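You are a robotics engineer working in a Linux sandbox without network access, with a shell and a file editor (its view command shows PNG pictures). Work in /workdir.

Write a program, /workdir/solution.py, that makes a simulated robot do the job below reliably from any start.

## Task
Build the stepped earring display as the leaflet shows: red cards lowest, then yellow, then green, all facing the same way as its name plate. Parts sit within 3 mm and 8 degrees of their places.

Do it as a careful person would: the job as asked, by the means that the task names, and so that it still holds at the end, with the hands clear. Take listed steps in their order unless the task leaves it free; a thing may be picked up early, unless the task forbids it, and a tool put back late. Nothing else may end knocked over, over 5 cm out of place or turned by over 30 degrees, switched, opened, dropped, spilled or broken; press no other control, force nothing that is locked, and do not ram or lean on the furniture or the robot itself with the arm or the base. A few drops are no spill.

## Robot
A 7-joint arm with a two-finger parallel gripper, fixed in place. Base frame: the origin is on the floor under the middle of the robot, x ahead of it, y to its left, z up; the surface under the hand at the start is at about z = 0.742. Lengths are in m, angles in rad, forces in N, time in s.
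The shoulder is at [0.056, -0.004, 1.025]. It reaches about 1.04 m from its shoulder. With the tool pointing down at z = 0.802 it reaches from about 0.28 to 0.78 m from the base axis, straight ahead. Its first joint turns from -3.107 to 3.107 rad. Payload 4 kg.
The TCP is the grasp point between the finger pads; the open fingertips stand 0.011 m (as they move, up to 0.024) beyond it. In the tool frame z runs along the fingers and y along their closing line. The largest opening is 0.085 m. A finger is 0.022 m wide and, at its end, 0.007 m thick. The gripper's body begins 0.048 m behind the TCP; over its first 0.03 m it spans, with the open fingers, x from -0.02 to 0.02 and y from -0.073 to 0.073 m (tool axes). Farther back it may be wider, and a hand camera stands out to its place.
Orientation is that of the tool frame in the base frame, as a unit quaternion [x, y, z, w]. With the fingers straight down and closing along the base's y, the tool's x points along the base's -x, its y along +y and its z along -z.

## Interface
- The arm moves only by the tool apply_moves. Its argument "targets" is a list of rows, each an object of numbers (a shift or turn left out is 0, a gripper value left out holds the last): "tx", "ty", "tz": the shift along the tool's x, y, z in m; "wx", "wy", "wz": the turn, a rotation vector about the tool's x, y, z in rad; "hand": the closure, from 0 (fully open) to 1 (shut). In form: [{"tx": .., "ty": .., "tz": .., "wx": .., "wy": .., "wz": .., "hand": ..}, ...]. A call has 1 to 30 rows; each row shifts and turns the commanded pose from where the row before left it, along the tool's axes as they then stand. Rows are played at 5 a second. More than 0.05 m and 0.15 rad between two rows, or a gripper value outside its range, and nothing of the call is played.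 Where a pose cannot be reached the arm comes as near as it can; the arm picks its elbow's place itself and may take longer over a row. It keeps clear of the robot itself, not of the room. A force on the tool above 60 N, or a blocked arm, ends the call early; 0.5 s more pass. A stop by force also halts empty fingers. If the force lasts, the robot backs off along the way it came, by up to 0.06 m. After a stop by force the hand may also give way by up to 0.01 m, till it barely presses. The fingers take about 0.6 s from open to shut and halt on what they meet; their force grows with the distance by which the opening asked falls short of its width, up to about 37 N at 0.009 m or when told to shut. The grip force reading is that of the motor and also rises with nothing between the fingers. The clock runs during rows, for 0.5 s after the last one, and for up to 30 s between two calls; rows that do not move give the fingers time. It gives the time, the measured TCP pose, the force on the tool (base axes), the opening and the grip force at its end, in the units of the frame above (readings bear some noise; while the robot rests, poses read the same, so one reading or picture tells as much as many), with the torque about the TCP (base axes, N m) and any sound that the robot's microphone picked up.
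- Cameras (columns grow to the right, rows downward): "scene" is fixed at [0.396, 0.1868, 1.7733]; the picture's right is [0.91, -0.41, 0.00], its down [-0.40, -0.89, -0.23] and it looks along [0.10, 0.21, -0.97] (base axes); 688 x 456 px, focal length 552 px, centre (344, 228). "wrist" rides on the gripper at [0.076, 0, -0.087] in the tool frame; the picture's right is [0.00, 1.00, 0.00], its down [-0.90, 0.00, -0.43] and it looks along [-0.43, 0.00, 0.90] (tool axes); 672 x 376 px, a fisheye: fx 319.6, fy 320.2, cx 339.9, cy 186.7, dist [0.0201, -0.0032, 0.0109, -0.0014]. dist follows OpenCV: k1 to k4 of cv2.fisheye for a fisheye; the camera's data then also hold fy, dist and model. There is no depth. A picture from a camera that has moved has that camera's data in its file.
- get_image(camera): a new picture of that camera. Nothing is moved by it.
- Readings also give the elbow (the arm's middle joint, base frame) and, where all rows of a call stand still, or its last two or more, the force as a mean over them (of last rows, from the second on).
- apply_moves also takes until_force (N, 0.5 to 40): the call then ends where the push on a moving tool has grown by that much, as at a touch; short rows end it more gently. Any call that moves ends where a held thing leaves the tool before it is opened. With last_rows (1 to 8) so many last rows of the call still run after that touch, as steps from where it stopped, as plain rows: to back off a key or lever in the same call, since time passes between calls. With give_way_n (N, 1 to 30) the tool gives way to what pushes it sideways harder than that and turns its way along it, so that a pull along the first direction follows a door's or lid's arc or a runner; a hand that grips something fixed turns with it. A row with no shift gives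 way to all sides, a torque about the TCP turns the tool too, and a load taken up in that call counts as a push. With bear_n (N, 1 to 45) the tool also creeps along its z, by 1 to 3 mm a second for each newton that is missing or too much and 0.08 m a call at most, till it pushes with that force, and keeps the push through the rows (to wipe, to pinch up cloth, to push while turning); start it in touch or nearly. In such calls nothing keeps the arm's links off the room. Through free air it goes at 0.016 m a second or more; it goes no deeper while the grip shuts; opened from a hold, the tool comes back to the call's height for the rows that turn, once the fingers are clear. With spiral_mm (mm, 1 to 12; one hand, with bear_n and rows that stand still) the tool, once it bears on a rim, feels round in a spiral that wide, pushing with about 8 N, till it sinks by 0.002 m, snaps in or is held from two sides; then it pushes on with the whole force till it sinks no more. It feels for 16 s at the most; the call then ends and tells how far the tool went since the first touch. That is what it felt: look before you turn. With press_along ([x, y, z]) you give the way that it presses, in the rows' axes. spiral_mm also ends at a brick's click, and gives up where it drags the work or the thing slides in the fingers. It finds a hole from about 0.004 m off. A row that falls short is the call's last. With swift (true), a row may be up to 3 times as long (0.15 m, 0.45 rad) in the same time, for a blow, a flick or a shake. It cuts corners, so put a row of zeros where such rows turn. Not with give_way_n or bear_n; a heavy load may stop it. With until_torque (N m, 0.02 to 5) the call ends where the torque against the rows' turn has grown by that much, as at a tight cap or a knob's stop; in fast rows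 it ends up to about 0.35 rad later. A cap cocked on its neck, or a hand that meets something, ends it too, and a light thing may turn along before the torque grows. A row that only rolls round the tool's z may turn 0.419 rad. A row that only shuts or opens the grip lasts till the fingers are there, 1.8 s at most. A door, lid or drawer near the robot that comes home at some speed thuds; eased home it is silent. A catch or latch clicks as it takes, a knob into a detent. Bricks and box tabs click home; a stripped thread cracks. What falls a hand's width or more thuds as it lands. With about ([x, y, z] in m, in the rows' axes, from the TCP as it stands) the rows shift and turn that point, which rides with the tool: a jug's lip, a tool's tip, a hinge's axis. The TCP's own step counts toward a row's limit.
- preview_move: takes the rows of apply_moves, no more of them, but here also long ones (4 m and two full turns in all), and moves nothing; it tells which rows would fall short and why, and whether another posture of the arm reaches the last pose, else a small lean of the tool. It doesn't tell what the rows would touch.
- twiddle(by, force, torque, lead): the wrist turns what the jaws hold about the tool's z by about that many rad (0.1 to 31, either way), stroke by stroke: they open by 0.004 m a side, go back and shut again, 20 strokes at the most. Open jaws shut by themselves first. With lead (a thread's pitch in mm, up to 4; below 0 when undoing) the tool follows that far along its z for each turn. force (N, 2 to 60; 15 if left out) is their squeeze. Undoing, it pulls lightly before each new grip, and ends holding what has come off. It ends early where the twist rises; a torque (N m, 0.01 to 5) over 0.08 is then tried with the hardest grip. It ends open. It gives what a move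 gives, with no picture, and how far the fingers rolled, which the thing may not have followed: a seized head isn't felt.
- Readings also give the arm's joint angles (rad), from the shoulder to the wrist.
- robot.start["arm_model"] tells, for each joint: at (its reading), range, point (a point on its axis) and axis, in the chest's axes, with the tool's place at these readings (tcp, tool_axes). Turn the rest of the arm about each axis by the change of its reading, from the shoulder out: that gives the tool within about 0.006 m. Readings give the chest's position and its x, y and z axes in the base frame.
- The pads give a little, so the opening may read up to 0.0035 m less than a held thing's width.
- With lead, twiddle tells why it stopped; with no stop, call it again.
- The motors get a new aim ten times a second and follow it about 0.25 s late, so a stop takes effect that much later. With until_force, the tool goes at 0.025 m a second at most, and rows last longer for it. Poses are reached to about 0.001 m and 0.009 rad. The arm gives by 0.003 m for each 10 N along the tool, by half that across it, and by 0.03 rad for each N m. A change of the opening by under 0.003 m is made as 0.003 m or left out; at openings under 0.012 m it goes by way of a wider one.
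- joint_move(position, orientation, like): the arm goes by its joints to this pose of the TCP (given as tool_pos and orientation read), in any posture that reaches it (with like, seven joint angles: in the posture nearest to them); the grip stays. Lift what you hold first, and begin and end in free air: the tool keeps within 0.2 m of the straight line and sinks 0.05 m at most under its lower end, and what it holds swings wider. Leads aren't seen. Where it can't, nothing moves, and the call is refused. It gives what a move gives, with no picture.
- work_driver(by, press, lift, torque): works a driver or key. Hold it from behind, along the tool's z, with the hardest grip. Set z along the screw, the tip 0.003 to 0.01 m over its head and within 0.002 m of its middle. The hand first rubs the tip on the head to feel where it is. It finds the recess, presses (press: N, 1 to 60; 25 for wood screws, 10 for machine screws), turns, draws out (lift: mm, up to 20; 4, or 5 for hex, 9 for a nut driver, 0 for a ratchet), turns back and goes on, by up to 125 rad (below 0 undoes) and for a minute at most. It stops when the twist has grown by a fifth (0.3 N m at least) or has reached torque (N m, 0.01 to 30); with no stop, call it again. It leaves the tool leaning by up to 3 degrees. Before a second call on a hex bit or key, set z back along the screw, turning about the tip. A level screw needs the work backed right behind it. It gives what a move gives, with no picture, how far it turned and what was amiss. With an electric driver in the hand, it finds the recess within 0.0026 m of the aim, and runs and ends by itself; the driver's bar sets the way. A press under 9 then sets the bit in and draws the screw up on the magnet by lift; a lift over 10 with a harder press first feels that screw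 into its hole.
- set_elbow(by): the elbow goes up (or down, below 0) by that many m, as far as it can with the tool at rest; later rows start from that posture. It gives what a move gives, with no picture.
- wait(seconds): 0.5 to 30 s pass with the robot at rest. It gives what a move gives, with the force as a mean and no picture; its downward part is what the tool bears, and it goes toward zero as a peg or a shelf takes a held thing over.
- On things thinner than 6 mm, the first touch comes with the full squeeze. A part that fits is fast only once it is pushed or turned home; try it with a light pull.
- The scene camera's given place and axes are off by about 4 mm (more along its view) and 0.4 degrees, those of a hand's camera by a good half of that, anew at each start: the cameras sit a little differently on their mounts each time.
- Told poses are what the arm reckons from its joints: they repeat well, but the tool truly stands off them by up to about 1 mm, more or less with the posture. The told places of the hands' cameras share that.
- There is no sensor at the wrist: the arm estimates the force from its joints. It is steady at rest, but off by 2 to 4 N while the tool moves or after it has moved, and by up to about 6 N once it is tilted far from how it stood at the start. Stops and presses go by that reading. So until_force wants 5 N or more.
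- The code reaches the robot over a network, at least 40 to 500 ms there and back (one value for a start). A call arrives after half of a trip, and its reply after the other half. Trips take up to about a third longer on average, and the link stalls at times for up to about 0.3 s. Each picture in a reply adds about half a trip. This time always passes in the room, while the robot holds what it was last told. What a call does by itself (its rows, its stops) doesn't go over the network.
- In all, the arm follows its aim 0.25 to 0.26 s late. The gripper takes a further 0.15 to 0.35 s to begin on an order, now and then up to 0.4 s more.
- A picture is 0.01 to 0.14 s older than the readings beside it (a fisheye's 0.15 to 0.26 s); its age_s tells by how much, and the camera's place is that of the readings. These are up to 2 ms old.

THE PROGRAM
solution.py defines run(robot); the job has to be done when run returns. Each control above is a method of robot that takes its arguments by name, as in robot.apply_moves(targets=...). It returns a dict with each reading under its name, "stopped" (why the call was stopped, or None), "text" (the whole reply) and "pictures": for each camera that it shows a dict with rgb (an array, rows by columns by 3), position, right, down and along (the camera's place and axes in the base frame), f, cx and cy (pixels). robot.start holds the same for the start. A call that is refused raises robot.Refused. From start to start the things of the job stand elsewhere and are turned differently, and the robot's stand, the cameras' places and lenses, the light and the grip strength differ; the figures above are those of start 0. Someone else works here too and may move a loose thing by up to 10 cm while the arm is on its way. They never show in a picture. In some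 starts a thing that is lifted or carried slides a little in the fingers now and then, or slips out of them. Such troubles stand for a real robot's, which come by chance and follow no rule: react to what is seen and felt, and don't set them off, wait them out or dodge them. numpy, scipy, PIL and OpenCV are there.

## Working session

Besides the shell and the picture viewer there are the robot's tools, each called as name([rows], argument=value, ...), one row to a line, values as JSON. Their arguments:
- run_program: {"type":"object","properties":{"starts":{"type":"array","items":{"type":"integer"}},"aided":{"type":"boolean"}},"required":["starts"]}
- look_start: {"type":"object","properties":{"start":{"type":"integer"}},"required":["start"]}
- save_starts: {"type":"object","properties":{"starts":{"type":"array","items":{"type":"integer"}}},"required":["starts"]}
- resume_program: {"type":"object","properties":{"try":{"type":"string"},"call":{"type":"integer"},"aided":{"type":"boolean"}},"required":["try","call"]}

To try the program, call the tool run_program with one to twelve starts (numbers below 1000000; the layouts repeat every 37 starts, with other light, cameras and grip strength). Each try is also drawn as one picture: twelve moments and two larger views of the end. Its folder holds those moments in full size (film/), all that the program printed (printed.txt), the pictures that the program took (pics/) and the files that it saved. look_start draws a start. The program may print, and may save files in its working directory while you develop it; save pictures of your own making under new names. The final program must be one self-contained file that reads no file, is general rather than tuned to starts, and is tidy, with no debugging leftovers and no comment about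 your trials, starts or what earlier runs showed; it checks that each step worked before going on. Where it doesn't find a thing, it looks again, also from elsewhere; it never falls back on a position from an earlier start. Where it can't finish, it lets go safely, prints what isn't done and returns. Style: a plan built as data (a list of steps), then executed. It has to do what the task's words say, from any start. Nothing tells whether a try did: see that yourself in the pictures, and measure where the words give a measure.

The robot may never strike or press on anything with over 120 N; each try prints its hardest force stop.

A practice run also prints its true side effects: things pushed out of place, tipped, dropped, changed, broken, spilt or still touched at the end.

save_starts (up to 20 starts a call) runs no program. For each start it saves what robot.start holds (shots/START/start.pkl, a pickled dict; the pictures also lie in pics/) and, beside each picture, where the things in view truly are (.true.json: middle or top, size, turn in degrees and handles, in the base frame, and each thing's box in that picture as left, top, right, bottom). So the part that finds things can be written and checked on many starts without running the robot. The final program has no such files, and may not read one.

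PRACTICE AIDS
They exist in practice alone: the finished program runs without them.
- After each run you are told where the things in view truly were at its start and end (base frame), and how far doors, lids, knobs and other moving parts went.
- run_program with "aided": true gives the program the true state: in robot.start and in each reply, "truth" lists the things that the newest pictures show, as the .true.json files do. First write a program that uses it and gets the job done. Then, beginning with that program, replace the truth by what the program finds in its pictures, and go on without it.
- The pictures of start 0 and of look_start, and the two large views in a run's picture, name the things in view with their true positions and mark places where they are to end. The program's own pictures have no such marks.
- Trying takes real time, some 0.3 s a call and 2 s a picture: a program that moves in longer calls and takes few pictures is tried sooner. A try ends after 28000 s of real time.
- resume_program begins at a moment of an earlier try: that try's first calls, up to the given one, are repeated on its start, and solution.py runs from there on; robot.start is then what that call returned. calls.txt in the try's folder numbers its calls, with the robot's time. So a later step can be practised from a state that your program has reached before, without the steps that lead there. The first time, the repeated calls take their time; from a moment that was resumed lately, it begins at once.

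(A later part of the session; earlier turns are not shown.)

View /workdir/pics/a.png

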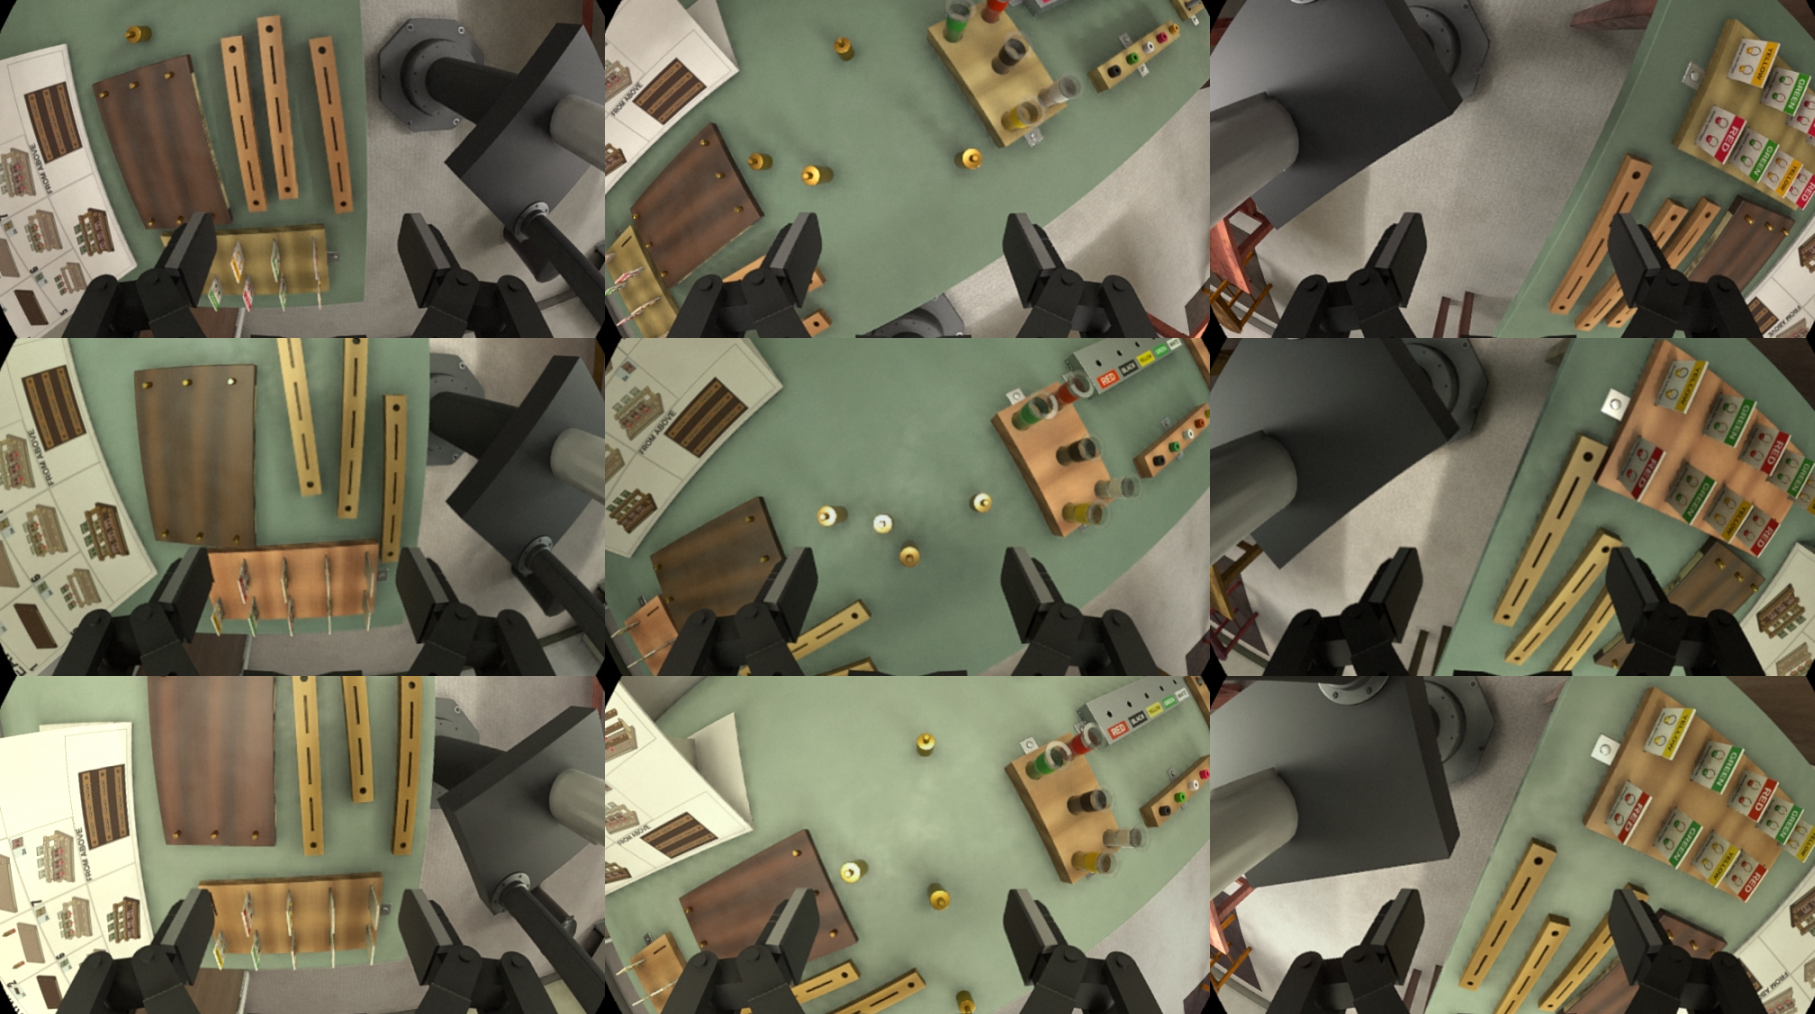

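```bash
cd /workdir && ls . src dev runs && cat src/00_head.py src/10_geometry.py src/20_parts.py
```

```text
.:
dev
pics
runs
shots
solution.py
src
start0

dev:
ba.py
collect.py
lib0.py
mont.py
off.py
v0.py

runs:
003_start0
004_start0
005_start0
006_start1
006_start11
006_start12
006_start14
006_start16
006_start2
006_start9

src:
00_head.py
10_geometry.py
20_parts.py
30_vision.py
40_search.py
50_arm.py
"""Builds the stepped earring display.

The job is the list PLAN at the end of this file. Every part is found in pictures, measured by
fitting its outline to them, carried to its seat, lowered until it touches and then checked.
Lengths are in metres, angles in radians, and poses are 4 x 4 transforms.
"""

import itertools
from collections import namedtuple
from functools import cached_property, lru_cache

import cv2
import numpy as np
from scipy import ndimage
from scipy.spatial.transform import Rotation


class Trouble(Exception):
    """A step did not work out; it may be tried again."""


class Dropped(Trouble):
    """The part has left the fingers."""


# ---------------------------------------------------------------- geometry

UP = np.array([0.0, 0.0, 1.0])
AXES = np.eye(3)


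def unit(v):
    v = np.asarray(v, float)
    return v / (np.linalg.norm(v, axis=-1, keepdims=True) + 1e-12)


def pose(p=(0, 0, 0), rotation=AXES):
    """A 4 x 4 transform from a position and a rotation matrix or rotation vector."""
    rotation = np.asarray(rotation, float)
    T = np.eye(4)
    T[:3, :3] = rotation if rotation.ndim == 2 else cv2.Rodrigues(rotation)[0]
    T[:3, 3] = p
    return T


def shift(x=0.0, y=0.0, z=0.0):
    return pose((x, y, z))


def turn(x=0.0, y=0.0, z=0.0):
    return pose(rotation=(x, y, z))


def inverse(T):
    return pose(-T[:3, :3].T @ T[:3, 3], T[:3, :3].T)


def apply(T, points):
    return np.asarray(points, float) @ T[:3, :3].T + T[:3, 3]


def moved(T, by=(0, 0, 0), spin=(0, 0, 0)):
    """T shifted, and turned about its own origin, along the axes of the frame it is given in."""
    return pose(T[:3, 3] + by, pose(rotation=spin)[:3, :3] @ T[:3, :3])


def raised(T, height):
    return moved(T, height * UP)


def difference(T, S):
    """The shift and the rotation vector with which moved() takes S to T."""
    return T[:3, 3] - S[:3, 3], Rotation.from_matrix(T[:3, :3] @ S[:3, :3].T).as_rotvec()


def distance(T, S):
    return float(np.linalg.norm(T[:3, 3] - S[:3, 3]))


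def heading(T):
    return float(np.arctan2(T[1, 0], T[0, 0]))


def tilt(T):
    return float(np.arccos(np.clip(T[2, 2], -1, 1)))


def levelled(T):
    return pose(T[:3, 3], (0, 0, heading(T)))


def wrap(angle):
    return (angle + np.pi) % (2 * np.pi) - np.pi


def edge_rows(points, along, inward, dark):
    """Edge samples as rows: point, tangent, inward direction, 1 where the inside is darker."""
    rows = np.empty((len(points), 10))
    rows[:, 0:3], rows[:, 3:6], rows[:, 6:9], rows[:, 9] = points, along, inward, dark
    return rows


def line(a, b, inward, spacing, dark=0):
    count = max(1, int(round(np.linalg.norm(b - a) / spacing)))
    s = (np.arange(count)[:, None] + 0.5) / count
    return edge_rows(a + s * (b - a), unit(b - a), inward, dark)


def circle(centre, radius, spacing, dark=0):
    count = max(12, int(round(2 * np.pi * radius / spacing)))
    angle = np.arange(count) * 2 * np.pi / count
    out = np.column_stack([np.cos(angle), np.sin(angle), np.zeros(count)])
    return edge_rows(centre + radius * out, np.cross(UP, out), -out, dark)


class Box:
    def __init__(self, low, high, spacing=0.004):
        self.low, self.high, self.spacing = np.array(low, float), np.array(high, float), spacing

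    def edges(self, eye):
        rows = []
        ends = (self.low, self.high)
        faces = (eye < self.low, eye > self.high)
        for i, j, k in ((0, 1, 2), (1, 2, 0), (2, 0, 1)):
            for s, t in itertools.product((0, 1), repeat=2):
                if faces[s][j] or faces[t][k]:
                    a = self.low.copy()
                    a[j], a[k] = ends[s][j], ends[t][k]
                    b = a.copy()
                    b[i] = self.high[i]
                    rows.append(line(a, b, (1 - 2 * s) * AXES[j] + (1 - 2 * t) * AXES[k], self.spacing))
        return rows

    def hides(self, eye, points, grow):
        ray = points - eye + 1e-12
        a, b = (self.low - grow - eye) / ray, (self.high + grow - eye) / ray
        enter, leave = np.minimum(a, b).max(1), np.maximum(a, b).min(1)
        return (enter < leave) & (enter < 1) & (leave > 0)

    def gap(self, points):
        """Distance of points from the solid, below zero inside it."""
        d = np.maximum(self.low - points, points - self.high)
        return np.linalg.norm(np.maximum(d, 0), axis=1) + np.minimum(d.max(1), 0)

    def skin(self, spacing):
        ticks = [np.linspace(a, b, max(2, int(np.ceil((b - a) / spacing)) + 1))
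                 for a, b in zip(self.low, self.high)]
        points = np.stack(np.meshgrid(*ticks), -1).reshape(-1, 3)
        return points[self.gap(points) > -1e-9]


class Cylinder:
    """Stands along z on the point foot; its upper rim may be chamfered."""

    def __init__(self, foot, radius, height, chamfer=0.0, spacing=0.0015):
        self.foot, self.radius, self.height = np.array(foot, float), radius, height
        self.chamfer, self.spacing = chamfer, spacing

    def edges(self, eye):
        to_eye = eye - self.foot
        far = max(np.hypot(*to_eye[:2]), 1.001 * self.radius)
        shoulder = (self.height - self.chamfer) * UP
        rows = []
        for centre, radius, open_end in (
                (self.foot, self.radius, to_eye[2] < 0),
                (self.foot + self.height * UP, self.radius - self.chamfer, to_eye[2] > self.height)):
            rim = circle(centre, radius, self.spacing)
            rows.append(rim if open_end else rim[-rim[:, 6:9] @ to_eye > radius])
        for side in (-1, 1):
            angle = np.arctan2(to_eye[1], to_eye[0]) + side * np.arccos(self.radius / far)
            out = np.array([np.cos(angle), np.sin(angle), 0])
            start = self.foot + self.radius * out
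            rows.append(line(start, start + shoulder, -out, self.spacing))
        return rows

    def hides(self, eye, points, grow):
        ray, start = points - eye + 1e-12, eye - self.foot
        a, b = (ray[:, :2] ** 2).sum(1), ray[:, :2] @ start[:2]
        root = np.sqrt(np.maximum(b * b - a * (start[:2] @ start[:2] - (self.radius + grow) ** 2), 0))
        low, high = (-grow - start[2]) / ray[:, 2], (self.height + grow - start[2]) / ray[:, 2]
        enter = np.maximum((-b - root) / a, np.minimum(low, high))
        leave = np.minimum((-b + root) / a, np.maximum(low, high))
        return (enter < leave) & (enter < 1) & (leave > 0)

    def gap(self, points):
        q = points - self.foot
        d = np.column_stack([np.hypot(q[:, 0], q[:, 1]) - self.radius,
                             np.maximum(-q[:, 2], q[:, 2] - self.height)])
        return np.linalg.norm(np.maximum(d, 0), axis=1) + np.minimum(d.max(1), 0)

    def skin(self, spacing):
        heights = np.linspace(0, self.height, int(np.ceil(self.height / spacing)) + 1)
        return np.vstack([circle(self.foot + z * UP, self.radius, spacing)[:, :3] for z in heights])


# ---------------------------------------------------------------- the parts
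# A part's origin is the middle of its underside. Its front, if it has one, looks along -y.

BOARD = 0.016             # thickness of the base and of a rail
PIN = 0.014               # height of the pins on the base and on the posts
PIN_X = 0.105
ROW_PITCH = 0.055
RISE = 0.030              # from one row to the next
SLOT_PITCH = 0.062
SLOT_DEPTH = 0.011
POST_RADIUS = 0.0108
CARD_HEIGHT = 0.060
BAND = 0.016              # the coloured strip at the top of a card's front
COLOURS = ("red", "yellow", "green")

# marks: (edge samples, normal of the face that bears them); width: what the jaws span;
# depth: how far the part sinks from its first touch until it is home
Shape = namedtuple("Shape", "family solids marks height width depth")


def pin(x, y, z):
    return Cylinder((x, y, z), 0.0038, PIN, chamfer=0.0008)


def base_shape():
    pins = [pin(side * PIN_X, row * ROW_PITCH, BOARD) for side in (-1, 1) for row in (-1, 0, 1)]
    return Shape("base", [Box((-0.125, -0.08, 0), (0.125, 0.08, BOARD))] + pins, [], BOARD, 0.16, 0)


def post_shape(height):
    solids = [Cylinder((0, 0, 0), POST_RADIUS, height), pin(0, 0, height)]
    return Shape("post", solids, [], height, 0.022, PIN)


def rail_shape():
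    rows = [circle(np.array([side * PIN_X, 0, BOARD]), 0.00445, 0.0015, dark=1) for side in (-1, 1)]
    for slot, side in itertools.product((-1, 0, 1), (-1, 1)):
        flank = np.array([slot * SLOT_PITCH, side * 0.00175, BOARD])
        end = np.array([slot * SLOT_PITCH + side * 0.0228, 0, BOARD])
        rows.append(line(flank - 0.021 * AXES[0], flank + 0.021 * AXES[0], -side * AXES[1], 0.003, dark=1))
        rows.append(line(end - 0.0007 * AXES[1], end + 0.0007 * AXES[1], -side * AXES[0], 0.0004, dark=1))
    body = Box((-0.12, -0.013, 0), (0.12, 0.013, BOARD))
    return Shape("rail", [body], [(np.vstack(rows), UP)], BOARD, 0.026, PIN)


def card_shape():
    body = Box((-0.022, -0.001, 0), (0.022, 0.001, CARD_HEIGHT), spacing=0.0015)
    middle = np.array([0, -0.001, CARD_HEIGHT - BAND])
    border = line(middle - 0.02 * AXES[0], middle + 0.02 * AXES[0], UP, 0.003, dark=1)
    return Shape("card", [body], [(border, -AXES[1])], CARD_HEIGHT, 0.002, SLOT_DEPTH)


SHAPES = {"base": base_shape(), "rail": rail_shape(),
          "short post": post_shape(RISE), "tall post": post_shape(2 * RISE),
          **{f"{colour} card": card_shape() for colour in COLOURS}}
SLOT_WALLS = Box((-0.03, -0.013, -0.005), (0.03, 0.013, SLOT_DEPTH))


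class Part:
    def __init__(self, kind, at, slotted=False):
        self.kind, self.shape, self.pose = kind, SHAPES[kind], at
        self.slotted = slotted      # a card whose foot is hidden in a slot

    @property
    def middle(self):
        return apply(self.pose, self.shape.height / 2 * UP)

    @property
    def solids(self):
        return self.shape.solids + [SLOT_WALLS] * self.slotted

    def edges(self, eye):
        """The edge samples that face the eye, in the robot's frame."""
        eye = apply(inverse(self.pose), eye)
        rows = [r for solid in self.shape.solids for r in solid.edges(eye)]
        rows += [r[unit(eye - r[:, :3]) @ normal > 0.12] for r, normal in self.shape.marks]
        rows = np.vstack(rows)
        rows[:, :9] = (rows[:, :9].reshape(-1, 3) @ self.pose[:3, :3].T).reshape(-1, 9)
        rows[:, :3] += self.pose[:3, 3]
        return rows

    def hides(self, eye, points, grow):
        back = inverse(self.pose)
        eye, points = apply(back, eye), apply(back, points)
        return np.any([solid.hides(eye, points, grow) for solid in self.solids], axis=0)

    def gap(self, points):
        points = apply(inverse(self.pose), points)
        return min(float(solid.gap(points).min()) for solid in self.solids)


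@lru_cache(maxsize=None)
def skin(kind):
    """Points on a part's surface, in its own frame."""
    return np.vstack([solid.skin(0.008) for solid in SHAPES[kind].solids])


# ---------------------------------------------------------------- the hand

WIDEST = 0.085


def fingertip(opening):
    """How far the fingertips stand beyond the TCP; the fingers swing on 57.5 mm links."""
    return float(np.sqrt(0.0575 ** 2 - (opening / 2 - 0.0057) ** 2)) - 0.033


def finger_boxes(opening):
    inner, tip = opening / 2, fingertip(opening)
    layers = ((0.011, inner + 0.0075, tip - 0.039, tip),
              (0.008, inner + 0.015, tip - 0.040, tip - 0.007),
              (0.014, inner + 0.022, tip - 0.046, tip - 0.038),
              (0.018, inner + 0.034, tip - 0.058, tip - 0.044),
              (0.020, min(inner + 0.048, 0.075), tip - 0.074, tip - 0.056),
              (0.020, min(inner + 0.062, 0.075), -0.1, tip - 0.072))
    return [Box(*np.sort([(-x, side * inner, back), (x, side * outer, front)], axis=0))
            for side in (-1, 1) for x, outer, back, front in layers]


@lru_cache(maxsize=None)
def hand_skin(opening):
    """Points on the fingers, the palm and the hand's camera, in the tool's frame."""
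    bulk = (Cylinder((0, 0, -0.2), 0.045, 0.135), Box((0.05, -0.022, -0.13), (0.1, 0.022, -0.075)))
    return np.vstack([box.skin(0.008) for box in finger_boxes(opening)] + [solid.skin(0.02) for solid in bulk])
```

```bash
cd /workdir && cat src/30_vision.py src/40_search.py
```

```text
# ---------------------------------------------------------------- pictures

def ramp(value, low, high):
    return np.clip((value - low) / (high - low), 0, 1)


def sample(image, pixels, how=cv2.INTER_LINEAR):
    """An image's values at an array of pixel places with two leading axes."""
    return cv2.remap(image, np.ascontiguousarray(pixels, np.float32), None, how, borderMode=cv2.BORDER_REPLICATE)


class View:
    """A picture with its camera. tool, opening and held tell what the hand hides in it."""

    def __init__(self, picture, mount, tool=None, opening=None, held=None):
        self.rgb = np.asarray(picture["rgb"], np.float32)
        axes = np.column_stack([picture[key] for key in ("right", "down", "along")])
        self.told = pose(picture["position"], Rotation.from_matrix(axes).as_matrix())
        self.pose = self.told @ mount
        self.focal = np.array([picture["f"], picture.get("fy", picture["f"])])
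        self.centre = np.array([picture["cx"], picture["cy"]]) - 0.5
        self.fisheye = picture.get("dist")
        self.tool, self.opening, self.held = tool, opening, held

    @property
    def eye(self):
        return self.pose[:3, 3]

    def project(self, points):
        q = (points - self.eye) @ self.pose[:3, :3]
        if self.fisheye is None:
            return q[..., :2] / np.maximum(q[..., 2:], 1e-3) * self.focal + self.centre
        radius = np.hypot(q[..., 0], q[..., 1]) + 1e-12
        angle = np.arctan2(radius, q[..., 2])
        bent = angle * np.polyval([*self.fisheye[::-1], 1], np.minimum(angle, 1.5) ** 2)
        return q[..., :2] * (bent / radius)[..., None] * self.focal + self.centre

    def sees(self, points, others=(), owner=None):
        """Which points lie in the picture and are hidden neither by the hand nor by a part."""
        pixels = self.project(points)
        seen = ((pixels > 4) & (pixels < np.array(self.rgb.shape[1::-1]) - 5)).all(1)
        if self.fisheye is not None:
            seen &= np.linalg.norm(pixels - self.centre, axis=1) < 335
        if self.tool is not None:
            back = inverse(self.tool)
            near = np.flatnonzero(seen & (pixels[:, 1] > self.centre[1]))
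            eye, local = apply(back, self.eye), apply(back, points[near])
            for box in finger_boxes(self.opening):
                seen[near] &= ~box.hides(eye, local, 0.001 if owner is self.held is not None else 0.002)
        for part in [*others, self.held]:
            if part is not None and part is not owner:
                seen &= ~part.hides(self.eye, points, 0.0008)
        if owner is not None:
            seen &= ~owner.hides(self.eye, points, -0.0009)
        return seen

    @cached_property
    def grain(self):
        """The direction of the edges as a doubled angle, with a length that grows with contrast."""
        smooth = cv2.GaussianBlur(self.rgb, (0, 0), 0.8)
        gx, gy = (cv2.Sobel(smooth, cv2.CV_32F, *order, scale=1 / 8) for order in ((1, 0), (0, 1)))
        power = (gx * gx + gy * gy).sum(2) + (2.5 + 0.02 * smooth.mean(2)) ** 2
        return np.dstack([(gx * gx - gy * gy).sum(2) / power, 2 * (gx * gy).sum(2) / power])

    @cached_property
    def paint(self):
        """For each kind of surface, how much each pixel looks like it, from 0 to 1."""
        smooth = cv2.GaussianBlur(self.rgb, (0, 0), 0.7)
        hue, saturation, value = cv2.split(cv2.cvtColor(smooth, cv2.COLOR_RGB2HSV))
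        red, green, blue = cv2.split(smooth + 4)
        kernel = np.ones((15, 15), np.uint8)

        def tint(middle, spread, least):
            away = np.abs((hue - middle + 180) % 360 - 180)
            return ramp(away, spread + 8, spread) * ramp(saturation, least, least + 0.15) * ramp(value, 15, 30)

        wood = ramp(red / green, 1.03, 1.15)
        return {"red": tint(0, 10, 0.45), "yellow": tint(50, 11, 0.45), "green": tint(125, 25, 0.38),
                "wood": wood, "walnut": wood * ramp(green / np.median(green), 1.0, 0.7),
                "paper": ramp(saturation, 0.45, 0.3) * ramp(green / np.median(green), 0.6, 1.0),
                "groove": ramp(green / cv2.morphologyEx(green, cv2.MORPH_CLOSE, kernel), 0.8, 0.5),
                "glint": ramp(green / cv2.morphologyEx(green, cv2.MORPH_OPEN, kernel), 1.2, 1.8)
                * ramp(green / blue, 1.4, 1.9)}


# ---------------------------------------------------------------- measuring

Outline = namedtuple("Outline", "points pixels normals dark")

# How far a fit may shift (x, y, z) and turn (about x, y, z) a part from where it was thought to be.
SLIDING = (0.02, 0.02, 0.0003, 1e-4, 1e-4, 0.2)
LEVEL = (0.02, 0.02, 0.002, 1e-4, 1e-4, 0.2)
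FLOATING = (0.02, 0.02, 0.02, 1e-4, 1e-4, 0.2)
FREE = (0.01, 0.01, 0.01, 0.1, 0.1, 0.1)


def outline(view, parts, others=()):
    """The edges of some parts as this picture should show them."""
    rows = []
    for part in parts:
        edges = part.edges(view.eye)
        near = [other for other in {*parts, *others} if distance(other.pose, part.pose) < 0.25]
        rows.append(edges[view.sees(edges[:, :3], near, part)])
    rows = np.vstack(rows)
    points = rows[:, :3]
    pixels = view.project(points)
    normals = unit(view.project(points + 1e-4 * rows[:, 3:6]) - pixels)[:, ::-1] * [1, -1]
    inward = view.project(points + 1e-4 * rows[:, 6:9]) - pixels
    normals *= np.where((inward * normals).sum(1) < 0, -1, 1)[:, None]
    return Outline(points, pixels, normals, rows[:, 9])


def support(view, pixels, normals):
    """For rows of pixel places, how far the picture has an edge with that normal at each: -1 to 1."""
    doubled = np.column_stack([normals[:, 0] ** 2 - normals[:, 1] ** 2, 2 * normals.prod(1)])
    return (sample(view.grain, pixels) * doubled).sum(-1)


def agreement(views, parts, others=()):
    """How well the pictures bear out the parts' outline: about 0.1 where they are not there."""
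    votes = [np.zeros(10)]
    for view in views:
        seen = outline(view, parts, others)
        if len(seen.points):
            votes.append(support(view, seen.pixels[None], seen.normals)[0])
    return float(np.concatenate(votes).mean())


def best_offset(view, seen, radius):
    """The shift in pixels at which an outline agrees best with the picture."""
    ticks = np.arange(-radius, radius + 1.0)
    offsets = np.stack(np.meshgrid(ticks, ticks), -1).reshape(-1, 2)
    some = slice(None, None, len(seen.points) // 300 + 1)
    score = support(view, seen.pixels[some] + offsets[:, None], seen.normals[some]).mean(1)
    return offsets[np.argmax(score - 0.04 * (offsets ** 2).sum(1) / radius ** 2)]


def match(view, seen, window, offset):
    """How far along its normal the picture's edge lies from each sample, and how plain it is."""
    steps = np.arange(-window - 2, window + 2.1, 0.5)
    across = seen.pixels[:, None] + offset + steps[:, None] * seen.normals[:, None]
    along = 0.7 * (seen.normals[:, ::-1] * [1, -1])[:, None]
    profile = sum(sample(view.rgb, across + k * along, cv2.INTER_CUBIC) for k in (-1, 0, 1)) / 3
    slope = 2 * ndimage.gaussian_filter1d(profile, 1.3, axis=1, order=1)
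    strength = np.where(seen.dark[:, None] > 0, np.maximum(-slope.sum(2) / 1.7, 0), np.linalg.norm(slope, axis=2))
    before, here, after, steps = strength[:, :-2], strength[:, 1:-1], strength[:, 2:], steps[1:-1]
    merit = ((here >= before) & (here > after) & (np.abs(steps) <= window)) * np.sqrt(here)
    rows, best = np.arange(len(here)), (merit * np.exp(-(steps / window) ** 2)).argmax(1)
    before, here, after = before[rows, best], here[rows, best], after[rows, best]
    fine = np.clip(0.25 * (before - after) / np.minimum(before - 2 * here + after, -1e-6), -0.5, 0.5)
    return steps[best] + fine, ramp(here, 3, 13) * (merit[rows, best] > 0)


def fit(views, groups, freedom, others=(), radius=5, calibrate=False):
    """Moves each rigid group of parts until its outline lies on the edges in the pictures.

    radius is how many pixels the outlines may be off at first. With calibrate, the camera's
    seat on the hand is fitted too and the views are corrected by it.
    """
    everything = [*others, *itertools.chain(*groups)]
    spread = np.concatenate([np.tile(freedom, len(groups)), np.tile([2e-4] * 3 + [3e-4] * 3, len(views)),
                             np.repeat([0.004, 0.008] if calibrate else [1e-7, 1e-7], 3)])
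    total = np.zeros(len(spread))
    starts = [view.pose for view in views]
    for reach, window in ((radius, 3), (radius // 2, 3), (0, 3), (0, 2), (0, 1.5), (0, 1.5)):
        normal, right = np.diag(spread ** -2.0), -total / spread ** 2
        for (v, view), (g, group) in itertools.product(enumerate(views), enumerate(groups)):
            seen = outline(view, group, everything)
            if len(seen.points) < 8:
                continue
            offset = best_offset(view, seen, reach) if reach else np.zeros(2)
            miss, weight = match(view, seen, window, offset)
            weight = weight / (1 + (4 * miss / window) ** 2) / 0.5 ** 2
            slope = np.column_stack([((view.project(seen.points + 1e-5 * axis) - seen.pixels) * seen.normals).sum(1)
                                     for axis in AXES]) / 1e-5
            swing = np.cross(seen.points - view.eye, slope)
            jacobian = np.hstack([slope, np.cross(seen.points - group[0].pose[:3, 3], slope), -slope, -swing,
                                  -slope @ view.pose[:3, :3], -swing @ view.pose[:3, :3]])
            blocks = (g, len(groups) + v, len(groups) + len(views))
            columns = np.concatenate([np.arange(6) + 6 * block for block in blocks])
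            normal[np.ix_(columns, columns)] += jacobian.T @ (jacobian * weight[:, None])
            right[columns] += jacobian.T @ (weight * (miss + seen.normals @ offset))
        change = np.linalg.solve(normal, right)
        total += change
        for group, twist in zip(groups, change.reshape(-1, 2, 3)):
            carry(group, moved(group[0].pose, *twist))
        mount = pose(*total[-6:].reshape(2, 3))
        for view, start, twist in zip(views, starts, total.reshape(-1, 2, 3)[len(groups):]):
            view.pose = moved(start, *twist) @ mount
    for view, start in zip(views, starts):
        view.pose = start @ mount


def carry(group, goal):
    """Puts a group's first part at goal; the others ride along."""
    motion = goal @ inverse(group[0].pose)
    for part in group:
        part.pose = motion @ part.pose


# ---------------------------------------------------------------- searching

CELL = 0.002


def spots(xs, ys):
    return np.array(list(itertools.product(xs, ys)), float)


def ring(radius):
    return circle(np.zeros(3), radius, 0.01)[:, :2]


def probes(kind):
    """What a standing part looks like from above: rows of surface, height, places and weight."""
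    shape = SHAPES[kind]
    if shape.family == "base":
        xs, ys = np.linspace(-0.118, 0.118, 12), np.linspace(-0.073, 0.073, 8)
        around = np.vstack([spots(xs, (-0.09, 0.09)), spots((-0.135, 0.135), ys)])
        within = np.vstack([spots(xs, ys[[0, 3, 4, -1]]), spots(xs[[0, -1]], ys)])
        return [("walnut", BOARD, within, 0.6), ("walnut", BOARD, around, -0.6),
                ("glint", BOARD + 0.011, spots((-PIN_X, PIN_X), (-ROW_PITCH, 0, ROW_PITCH)), 0.6),
                ("glint", BOARD + 0.011, within, -0.6)]
    if shape.family == "rail":
        xs = [-PIN_X, PIN_X, *(k * SLOT_PITCH + d for k in (-1, 0, 1) for d in np.linspace(-0.019, 0.019, 4))]
        return [("groove", BOARD, spots(xs, [0]), 1.2), ("groove", BOARD, spots(xs, (-0.009, 0.009)), -0.7),
                ("groove", BOARD, spots((-0.093, -0.031, 0.031, 0.093), [0]), -0.5),
                ("wood", BOARD, spots(xs, (-0.008, 0.008)), 0.2)]
    if shape.family == "post":
        return [("yellow", 0.008, ring(0.005), 0.5), ("yellow", shape.height - 0.006, ring(0.006), 0.5),
                ("yellow", 0.008, ring(0.024), -0.5), ("yellow", shape.height - 0.006, ring(0.024), -0.5)]
    colour, top = kind.split()[0], BOARD - SLOT_DEPTH + CARD_HEIGHT
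    across = spots(np.linspace(-0.018, 0.018, 7), [0])
    return [(colour, top - BAND / 2, across, 1.0), (colour, top - BAND / 2, spots((-0.03, 0.03), [0]), -0.3),
            (colour, top - 0.04, across, -0.4), ("paper", top - 0.04, across, 0.2)]


class Chart:
    """Pictures laid over one another on level planes above a square of the table."""

    def __init__(self, views, middle, half):
        self.views, self.corner = views, middle - [half, half, 0]
        ticks = np.arange(0, 2 * half, CELL)
        self.grid = self.corner + np.stack([*np.meshgrid(ticks, ticks), np.zeros((len(ticks),) * 2)], -1)
        self.layers = {}

    def places(self, view, height):
        """Where each cell lies in a picture, and whether it shows there."""
        points = self.grid + height * UP
        coarse = points[::3, ::3]
        seen = view.sees(coarse.reshape(-1, 3)).reshape(coarse.shape[:2])
        return view.project(points), seen.repeat(3, 0).repeat(3, 1)[:len(points), :len(points)]

    def layer(self, surface, height):
        if (surface, height) not in self.layers:
            total, count = 0, 0.3
            for view in self.views:
                pixels, seen = self.places(view, height)
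                total, count = total + seen * sample(view.paint[surface], pixels), count + seen
            self.layers[surface, height] = cv2.GaussianBlur((total / count).astype(np.float32), (0, 0), 0.8)
        return self.layers[surface, height]

    def guesses(self, kind, count):
        """The likeliest poses of a standing part of this kind, the best first."""
        turns = {"post": 1, "card": 18}.get(SHAPES[kind].family, 90)
        best, best_angle = np.full(self.grid.shape[:2], -np.inf), np.zeros(self.grid.shape[:2])
        rows = probes(kind)
        half = int(max(np.linalg.norm(row[2], axis=1).max() for row in rows) / CELL) + 2
        for angle in np.arange(turns) * np.pi / turns:
            kernels = {}
            for surface, height, places, weight in rows:
                kernel = kernels.setdefault((surface, height), np.zeros((2 * half + 1,) * 2, np.float32))
                cells = np.rint(places @ turn(z=angle)[:2, :2].T / CELL).astype(int) + half
                np.add.at(kernel, (cells[:, 1], cells[:, 0]), weight / len(places))
            score = sum(cv2.filter2D(self.layer(*key), -1, kernel, borderType=cv2.BORDER_CONSTANT)
                        for key, kernel in kernels.items())
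            best_angle[score > best] = angle
            best = np.maximum(best, score)
        peaks = np.argwhere((best == ndimage.maximum_filter(best, 11)) & (best > 0.1))
        peaks = sorted(map(tuple, peaks), key=lambda cell: -best[cell])[:count]
        self.debug = [best[cell] for cell in peaks]  # DEBUG
        return [pose(self.grid[cell], (0, 0, best_angle[cell])) for cell in peaks]
```

```bash
cd /workdir && cat src/50_arm.py dev/off.py dev/collect.py dev/mont.py
```

```text
# ---------------------------------------------------------------- the arm

def tool_pose(point, camera_side, lean=(0, 0, 0)):
    """Fingers down with the camera toward the heading camera_side, then turned by lean."""
    return moved(pose(point, (0, 0, camera_side)) @ turn(x=np.pi), spin=lean)


class Arm:
    """Moves the tool to poses given in the robot's frame."""

    def __init__(self, robot):
        self.robot, self.reading = robot, robot.start
        self.aim = self.tool
        model = robot.start["arm_model"]
        joints = np.array(model["point"])
        self.shoulder = np.array([*joints[0, :2], joints[1, 2]]) + robot.start["chest position"]
        self.upper, self.fore, self.hand = np.linalg.norm(np.diff([*joints[1::2], model["tcp"]], axis=0), axis=1)
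        self.span = self.upper + self.fore - 0.007

    @property
    def tool(self):
        return pose(self.reading["tool_pos"], Rotation.from_quat(self.reading["orientation"]).as_matrix())

    @property
    def opening(self):
        return self.reading["opening"]

    def bearing(self, point):
        return float(np.arctan2(point[1] - self.shoulder[1], point[0] - self.shoulder[0]))

    def outward(self, point):
        return unit((point - self.shoulder) * [1, 1, 0])

    def wrist(self, T):
        """The wrist's centre as seen from the shoulder."""
        return T[:3, 3] - self.hand * T[:3, 2] - self.shoulder

    def posture(self, T):
        """The joint angles for a tool pose with the elbow up, or None where it is out of reach."""
        wrist = self.wrist(T)
        length = np.linalg.norm(wrist)
        if not 0.26 < length <= self.span:
            return None
        side = unit(np.cross(UP, wrist))
        lift = np.arccos((self.upper ** 2 + length ** 2 - self.fore ** 2) / (2 * self.upper * length))
        upper = np.cos(lift) * unit(wrist) + np.sin(lift) * np.cross(unit(wrist), side)
        fore = unit(wrist - self.upper * upper)
        hinge = unit(np.cross(fore, T[:3, 2]))
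        return np.array([np.arctan2(wrist[1], wrist[0]), np.arctan2(np.cross(UP, upper) @ side, upper[2]), 0,
                         np.arccos(upper @ fore), np.arctan2(np.cross(hinge, side) @ fore, hinge @ side),
                         np.arccos(fore @ T[:3, 2]), np.arctan2(-hinge @ T[:3, 0], -hinge @ T[:3, 1]) * -1])

    def strain(self, T):
        """0 for an easy pose, more near the arm's limits, infinite beyond them."""
        q = self.posture(T)
        if q is None or abs(q[4]) > 1.5 or not 0.25 < q[5] < 2.0 or abs(q[6]) > 2.8:
            return np.inf
        return 4 * max(0.0, 0.5 - q[3]) + 4 * max(0.0, 0.5 - q[5]) + 2 * max(0.0, abs(q[6]) - 2.3)

    def overreach(self, T, spare=0.0):
        """How much nearer to the robot a pose has to come to be reached."""
        wrist = self.wrist(T)
        return float(np.hypot(*wrist[:2]) - np.sqrt(max((self.span - spare) ** 2 - wrist[2] ** 2, 0.01)))

    def drawn_in(self, T):
        return moved(T, -max(0.0, self.overreach(T, 0.0005)) * unit(self.wrist(T) * [1, 1, 0]))

    def arc(self, start, goal):
        """Poses from start to goal round the robot, rolling the way that the wrist allows."""
        def polar(T):
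            bearing = self.bearing(T[:3, 3])
            lean = unit(np.cross(-UP, T[:3, 2])) * np.arccos(np.clip(-T[2, 2], -1, 1))
            roll = wrap(heading(moved(T, spin=-lean)) - bearing)
            radius = np.hypot(*(T[:2, 3] - self.shoulder[:2]))
            return np.array([bearing, radius, T[2, 3], roll, *apply(turn(z=-bearing), lean)])

        a, b = polar(start), polar(goal)
        count = int(max(distance(start, goal) / 0.03, np.abs(b - a).max() / 0.11)) + 1
        path = []
        for bearing, radius, z, roll, *lean in np.linspace(a, b, count + 1)[1:]:
            around = pose((*self.shoulder[:2], 0), (0, 0, bearing))
            path.append(around @ tool_pose((radius, 0, z), roll, lean))
        return path

    def follow(self, path, step=0.04, rest=0, opening=None, touch=None):
        """Plays a list of poses. Tells whether it ended at a touch."""
        rows, at = [], self.aim
        for goal in path:
            by, spin = difference(goal, at)
            count = int(max(np.linalg.norm(by) / step, np.linalg.norm(spin) / 0.145)) + 1
            for _ in range(count):
                values = np.concatenate([by @ at[:3, :3], spin @ at[:3, :3]]) / count
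                rows.append(dict(zip(("tx", "ty", "tz", "wx", "wy", "wz"), map(float, values))))
                at = moved(at, by / count, spin / count)
        rows += [{"tx": 0.0} for _ in range(rest)]
        if opening is not None:
            rows[0]["hand"] = float(np.clip(1 - opening / WIDEST, 0, 1))
        options = {} if touch is None else {"until_force": touch}
        for first in range(0, len(rows), 30):
            self.reading = self.robot.apply_moves(targets=rows[first:first + 30], **options)
            if self.reading["stopped"]:
                self.aim = self.tool
                print("STOP", self.reading["stopped"])  # DEBUG
                if touch is None:
                    raise Trouble(f"the arm was stopped ({self.reading['stopped']})")
                return True
        miss, twist = difference(self.tool, at)
        if np.linalg.norm(miss) > 0.008 or np.linalg.norm(twist) > 0.05:
            self.aim = self.tool
            raise Trouble("the arm fell short of its goal")
        self.aim = moved(at, miss / 2, twist * (np.linalg.norm(twist) > 0.012))
        return False

    def go(self, goal, **how):
        return self.follow([goal], **how)

    def shift_by(self, by, **how):
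        return self.go(moved(self.aim, by), **how)

    def set_opening(self, opening):
        self.follow([], rest=3, opening=opening)

    def unfold(self, goal):
        """Goes to a pose in free air by the joints, ending with the elbow up."""
        self.reading = self.robot.joint_move(
            position=goal[:3, 3].tolist(), orientation=Rotation.from_matrix(goal[:3, :3]).as_quat().tolist(),
            like=self.posture(goal).tolist())
        self.aim = self.tool


import sys,glob,json,pickle,time
sys.path.insert(0,'/workdir/dev')
from mont import mont
for f in sorted(glob.glob('/workdir/src/*.py')): exec(compile(open(f).read(),f,'exec'))
np.set_printoptions(precision=2,suppress=True,linewidth=200)
NAMES={'display base':'base','card rail':'rail'}
def truth(start):
    T={}
    for c in('scene','wrist'):
        for t in json.load(open(f'/workdir/shots/{start}/pics/000_{c}.true.json'))['things']: T[(t['name'],tuple(t['centre']))]=t
    return [Part(NAMES.get(t['name'],t['name'].replace(' earring','')),pose((*t['centre'][:2],t['foot_top_z'][0]),(0,0,np.radians(t['yaw']))),'card' in t['name'][-4:]) for t in T.values()]
def toolof(r): return pose(r["tool_pos"], Rotation.from_quat(r["orientation"]).as_matrix())
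def draw(v,parts,scale=1,crop=None):
    im=cv2.resize(v.rgb[:,:,::-1].astype(np.uint8),None,fx=scale,fy=scale,interpolation=cv2.INTER_CUBIC)
    for p in parts:
        for x,y in (outline(v,[p],parts).pixels+.5)*scale-.5: im[int(round(y)),int(round(x))]=(255,0,255)
    if crop: im=im[int(crop[1]*scale):int(crop[3]*scale),int(crop[0]*scale):int(crop[2]*scale)]
    return im
import pickle
def run(robot):
    np.set_printoptions(precision=2,suppress=True,linewidth=200)
    A=Arm(robot);log=[]
    s=robot.start['pictures']['scene'];z0=.742
    aim=s['position']+s['along']*(z0-s['position'][2])/s['along'][2]
    b=A.bearing(aim)
    def P(db,r,h,roll,lean):
        return pose((*A.shoulder[:2],0),(0,0,b+db))@tool_pose((r,0,z0+h),roll,(0,-lean,0))
    def shot(tag,cam='wrist'):
        log.append((tag,robot.get_image(camera=cam)['pictures'][cam],{k:v for k,v in A.reading.items() if k!='pictures'}))
    poses=[P(0,.45,.27,-1.57,0),P(-.45,.45,.27,-.8,.2),P(-.45,.6,.25,0,.45),P(0,.6,.25,0,.45),P(.4,.55,.22,0,.45),P(.45,.3,.17,1.57,0),P(0,.45,.27,1.57,0)]
    try: A.unfold(poses[0])
    except robot.Refused as e: print('refused',e)
    print(A.reading['t'],A.reading['joint angles'],A.posture(A.tool))
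    for T in poses:
        A.follow(A.arc(A.aim,T),rest=2);shot('survey')
    print(A.reading['t'],A.reading['joint angles'],A.posture(A.tool))
    A.follow(A.arc(A.aim,P(-1,.4,.3,1,0)),rest=2);shot('scene','scene')
    pickle.dump((robot.start,log),open('log.pkl','wb'))
import cv2,numpy as np,sys
def mont(ims,cols,out,scale=1):
    ims=[cv2.resize(i,None,fx=scale,fy=scale,interpolation=cv2.INTER_CUBIC if scale>1 else cv2.INTER_AREA) if scale!=1 else i for i in ims]
    h=max(i.shape[0] for i in ims);w=max(i.shape[1] for i in ims)
    rows=-(-len(ims)//cols);M=np.zeros((rows*h,cols*w,3),np.uint8)
    for k,i in enumerate(ims):
        if i.ndim==2:i=np.dstack([i]*3)
        M[k//cols*h:k//cols*h+i.shape[0],k%cols*w:k%cols*w+i.shape[1]]=i
    cv2.imwrite(out,M)
if __name__=='__main__':
    ims=[]
    for f in sys.argv[4:]:
        im=cv2.imread(f);cv2.putText(im,f.split('/')[-1],(5,15),0,.5,(0,255,255),1);ims.append(im)
    mont(ims,int(sys.argv[2]),sys.argv[1],float(sys.argv[3]))
```

View /workdir/start0/pics/000_scene.png

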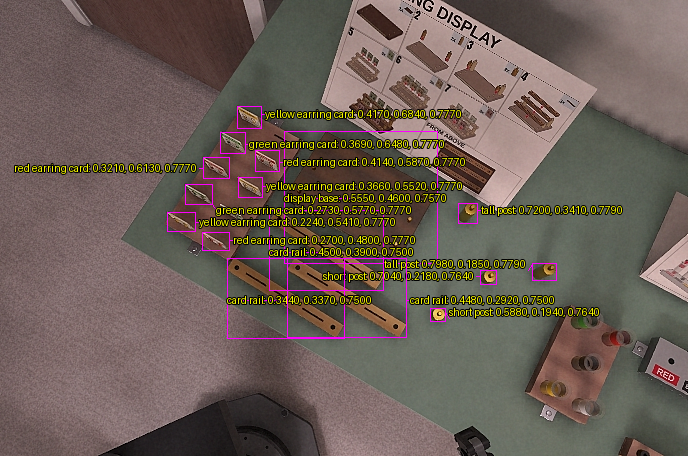

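```bash
cd /workdir && ls runs/006_start11/pics | head -30 && python dev/mont.py pics/m1.png 2 1 $(ls runs/006_start11/pics/*.png | head -8)
```

```text
000_scene.json
000_scene.png
000_wrist.json
000_wrist.png
004_wrist.json
004_wrist.png
006_wrist.json
006_wrist.png
009_wrist.json
009_wrist.png
012_wrist.json
012_wrist.png
014_wrist.json
014_wrist.png
017_wrist.json
017_wrist.png
019_wrist.json
019_wrist.png
022_scene.json
022_scene.png
```

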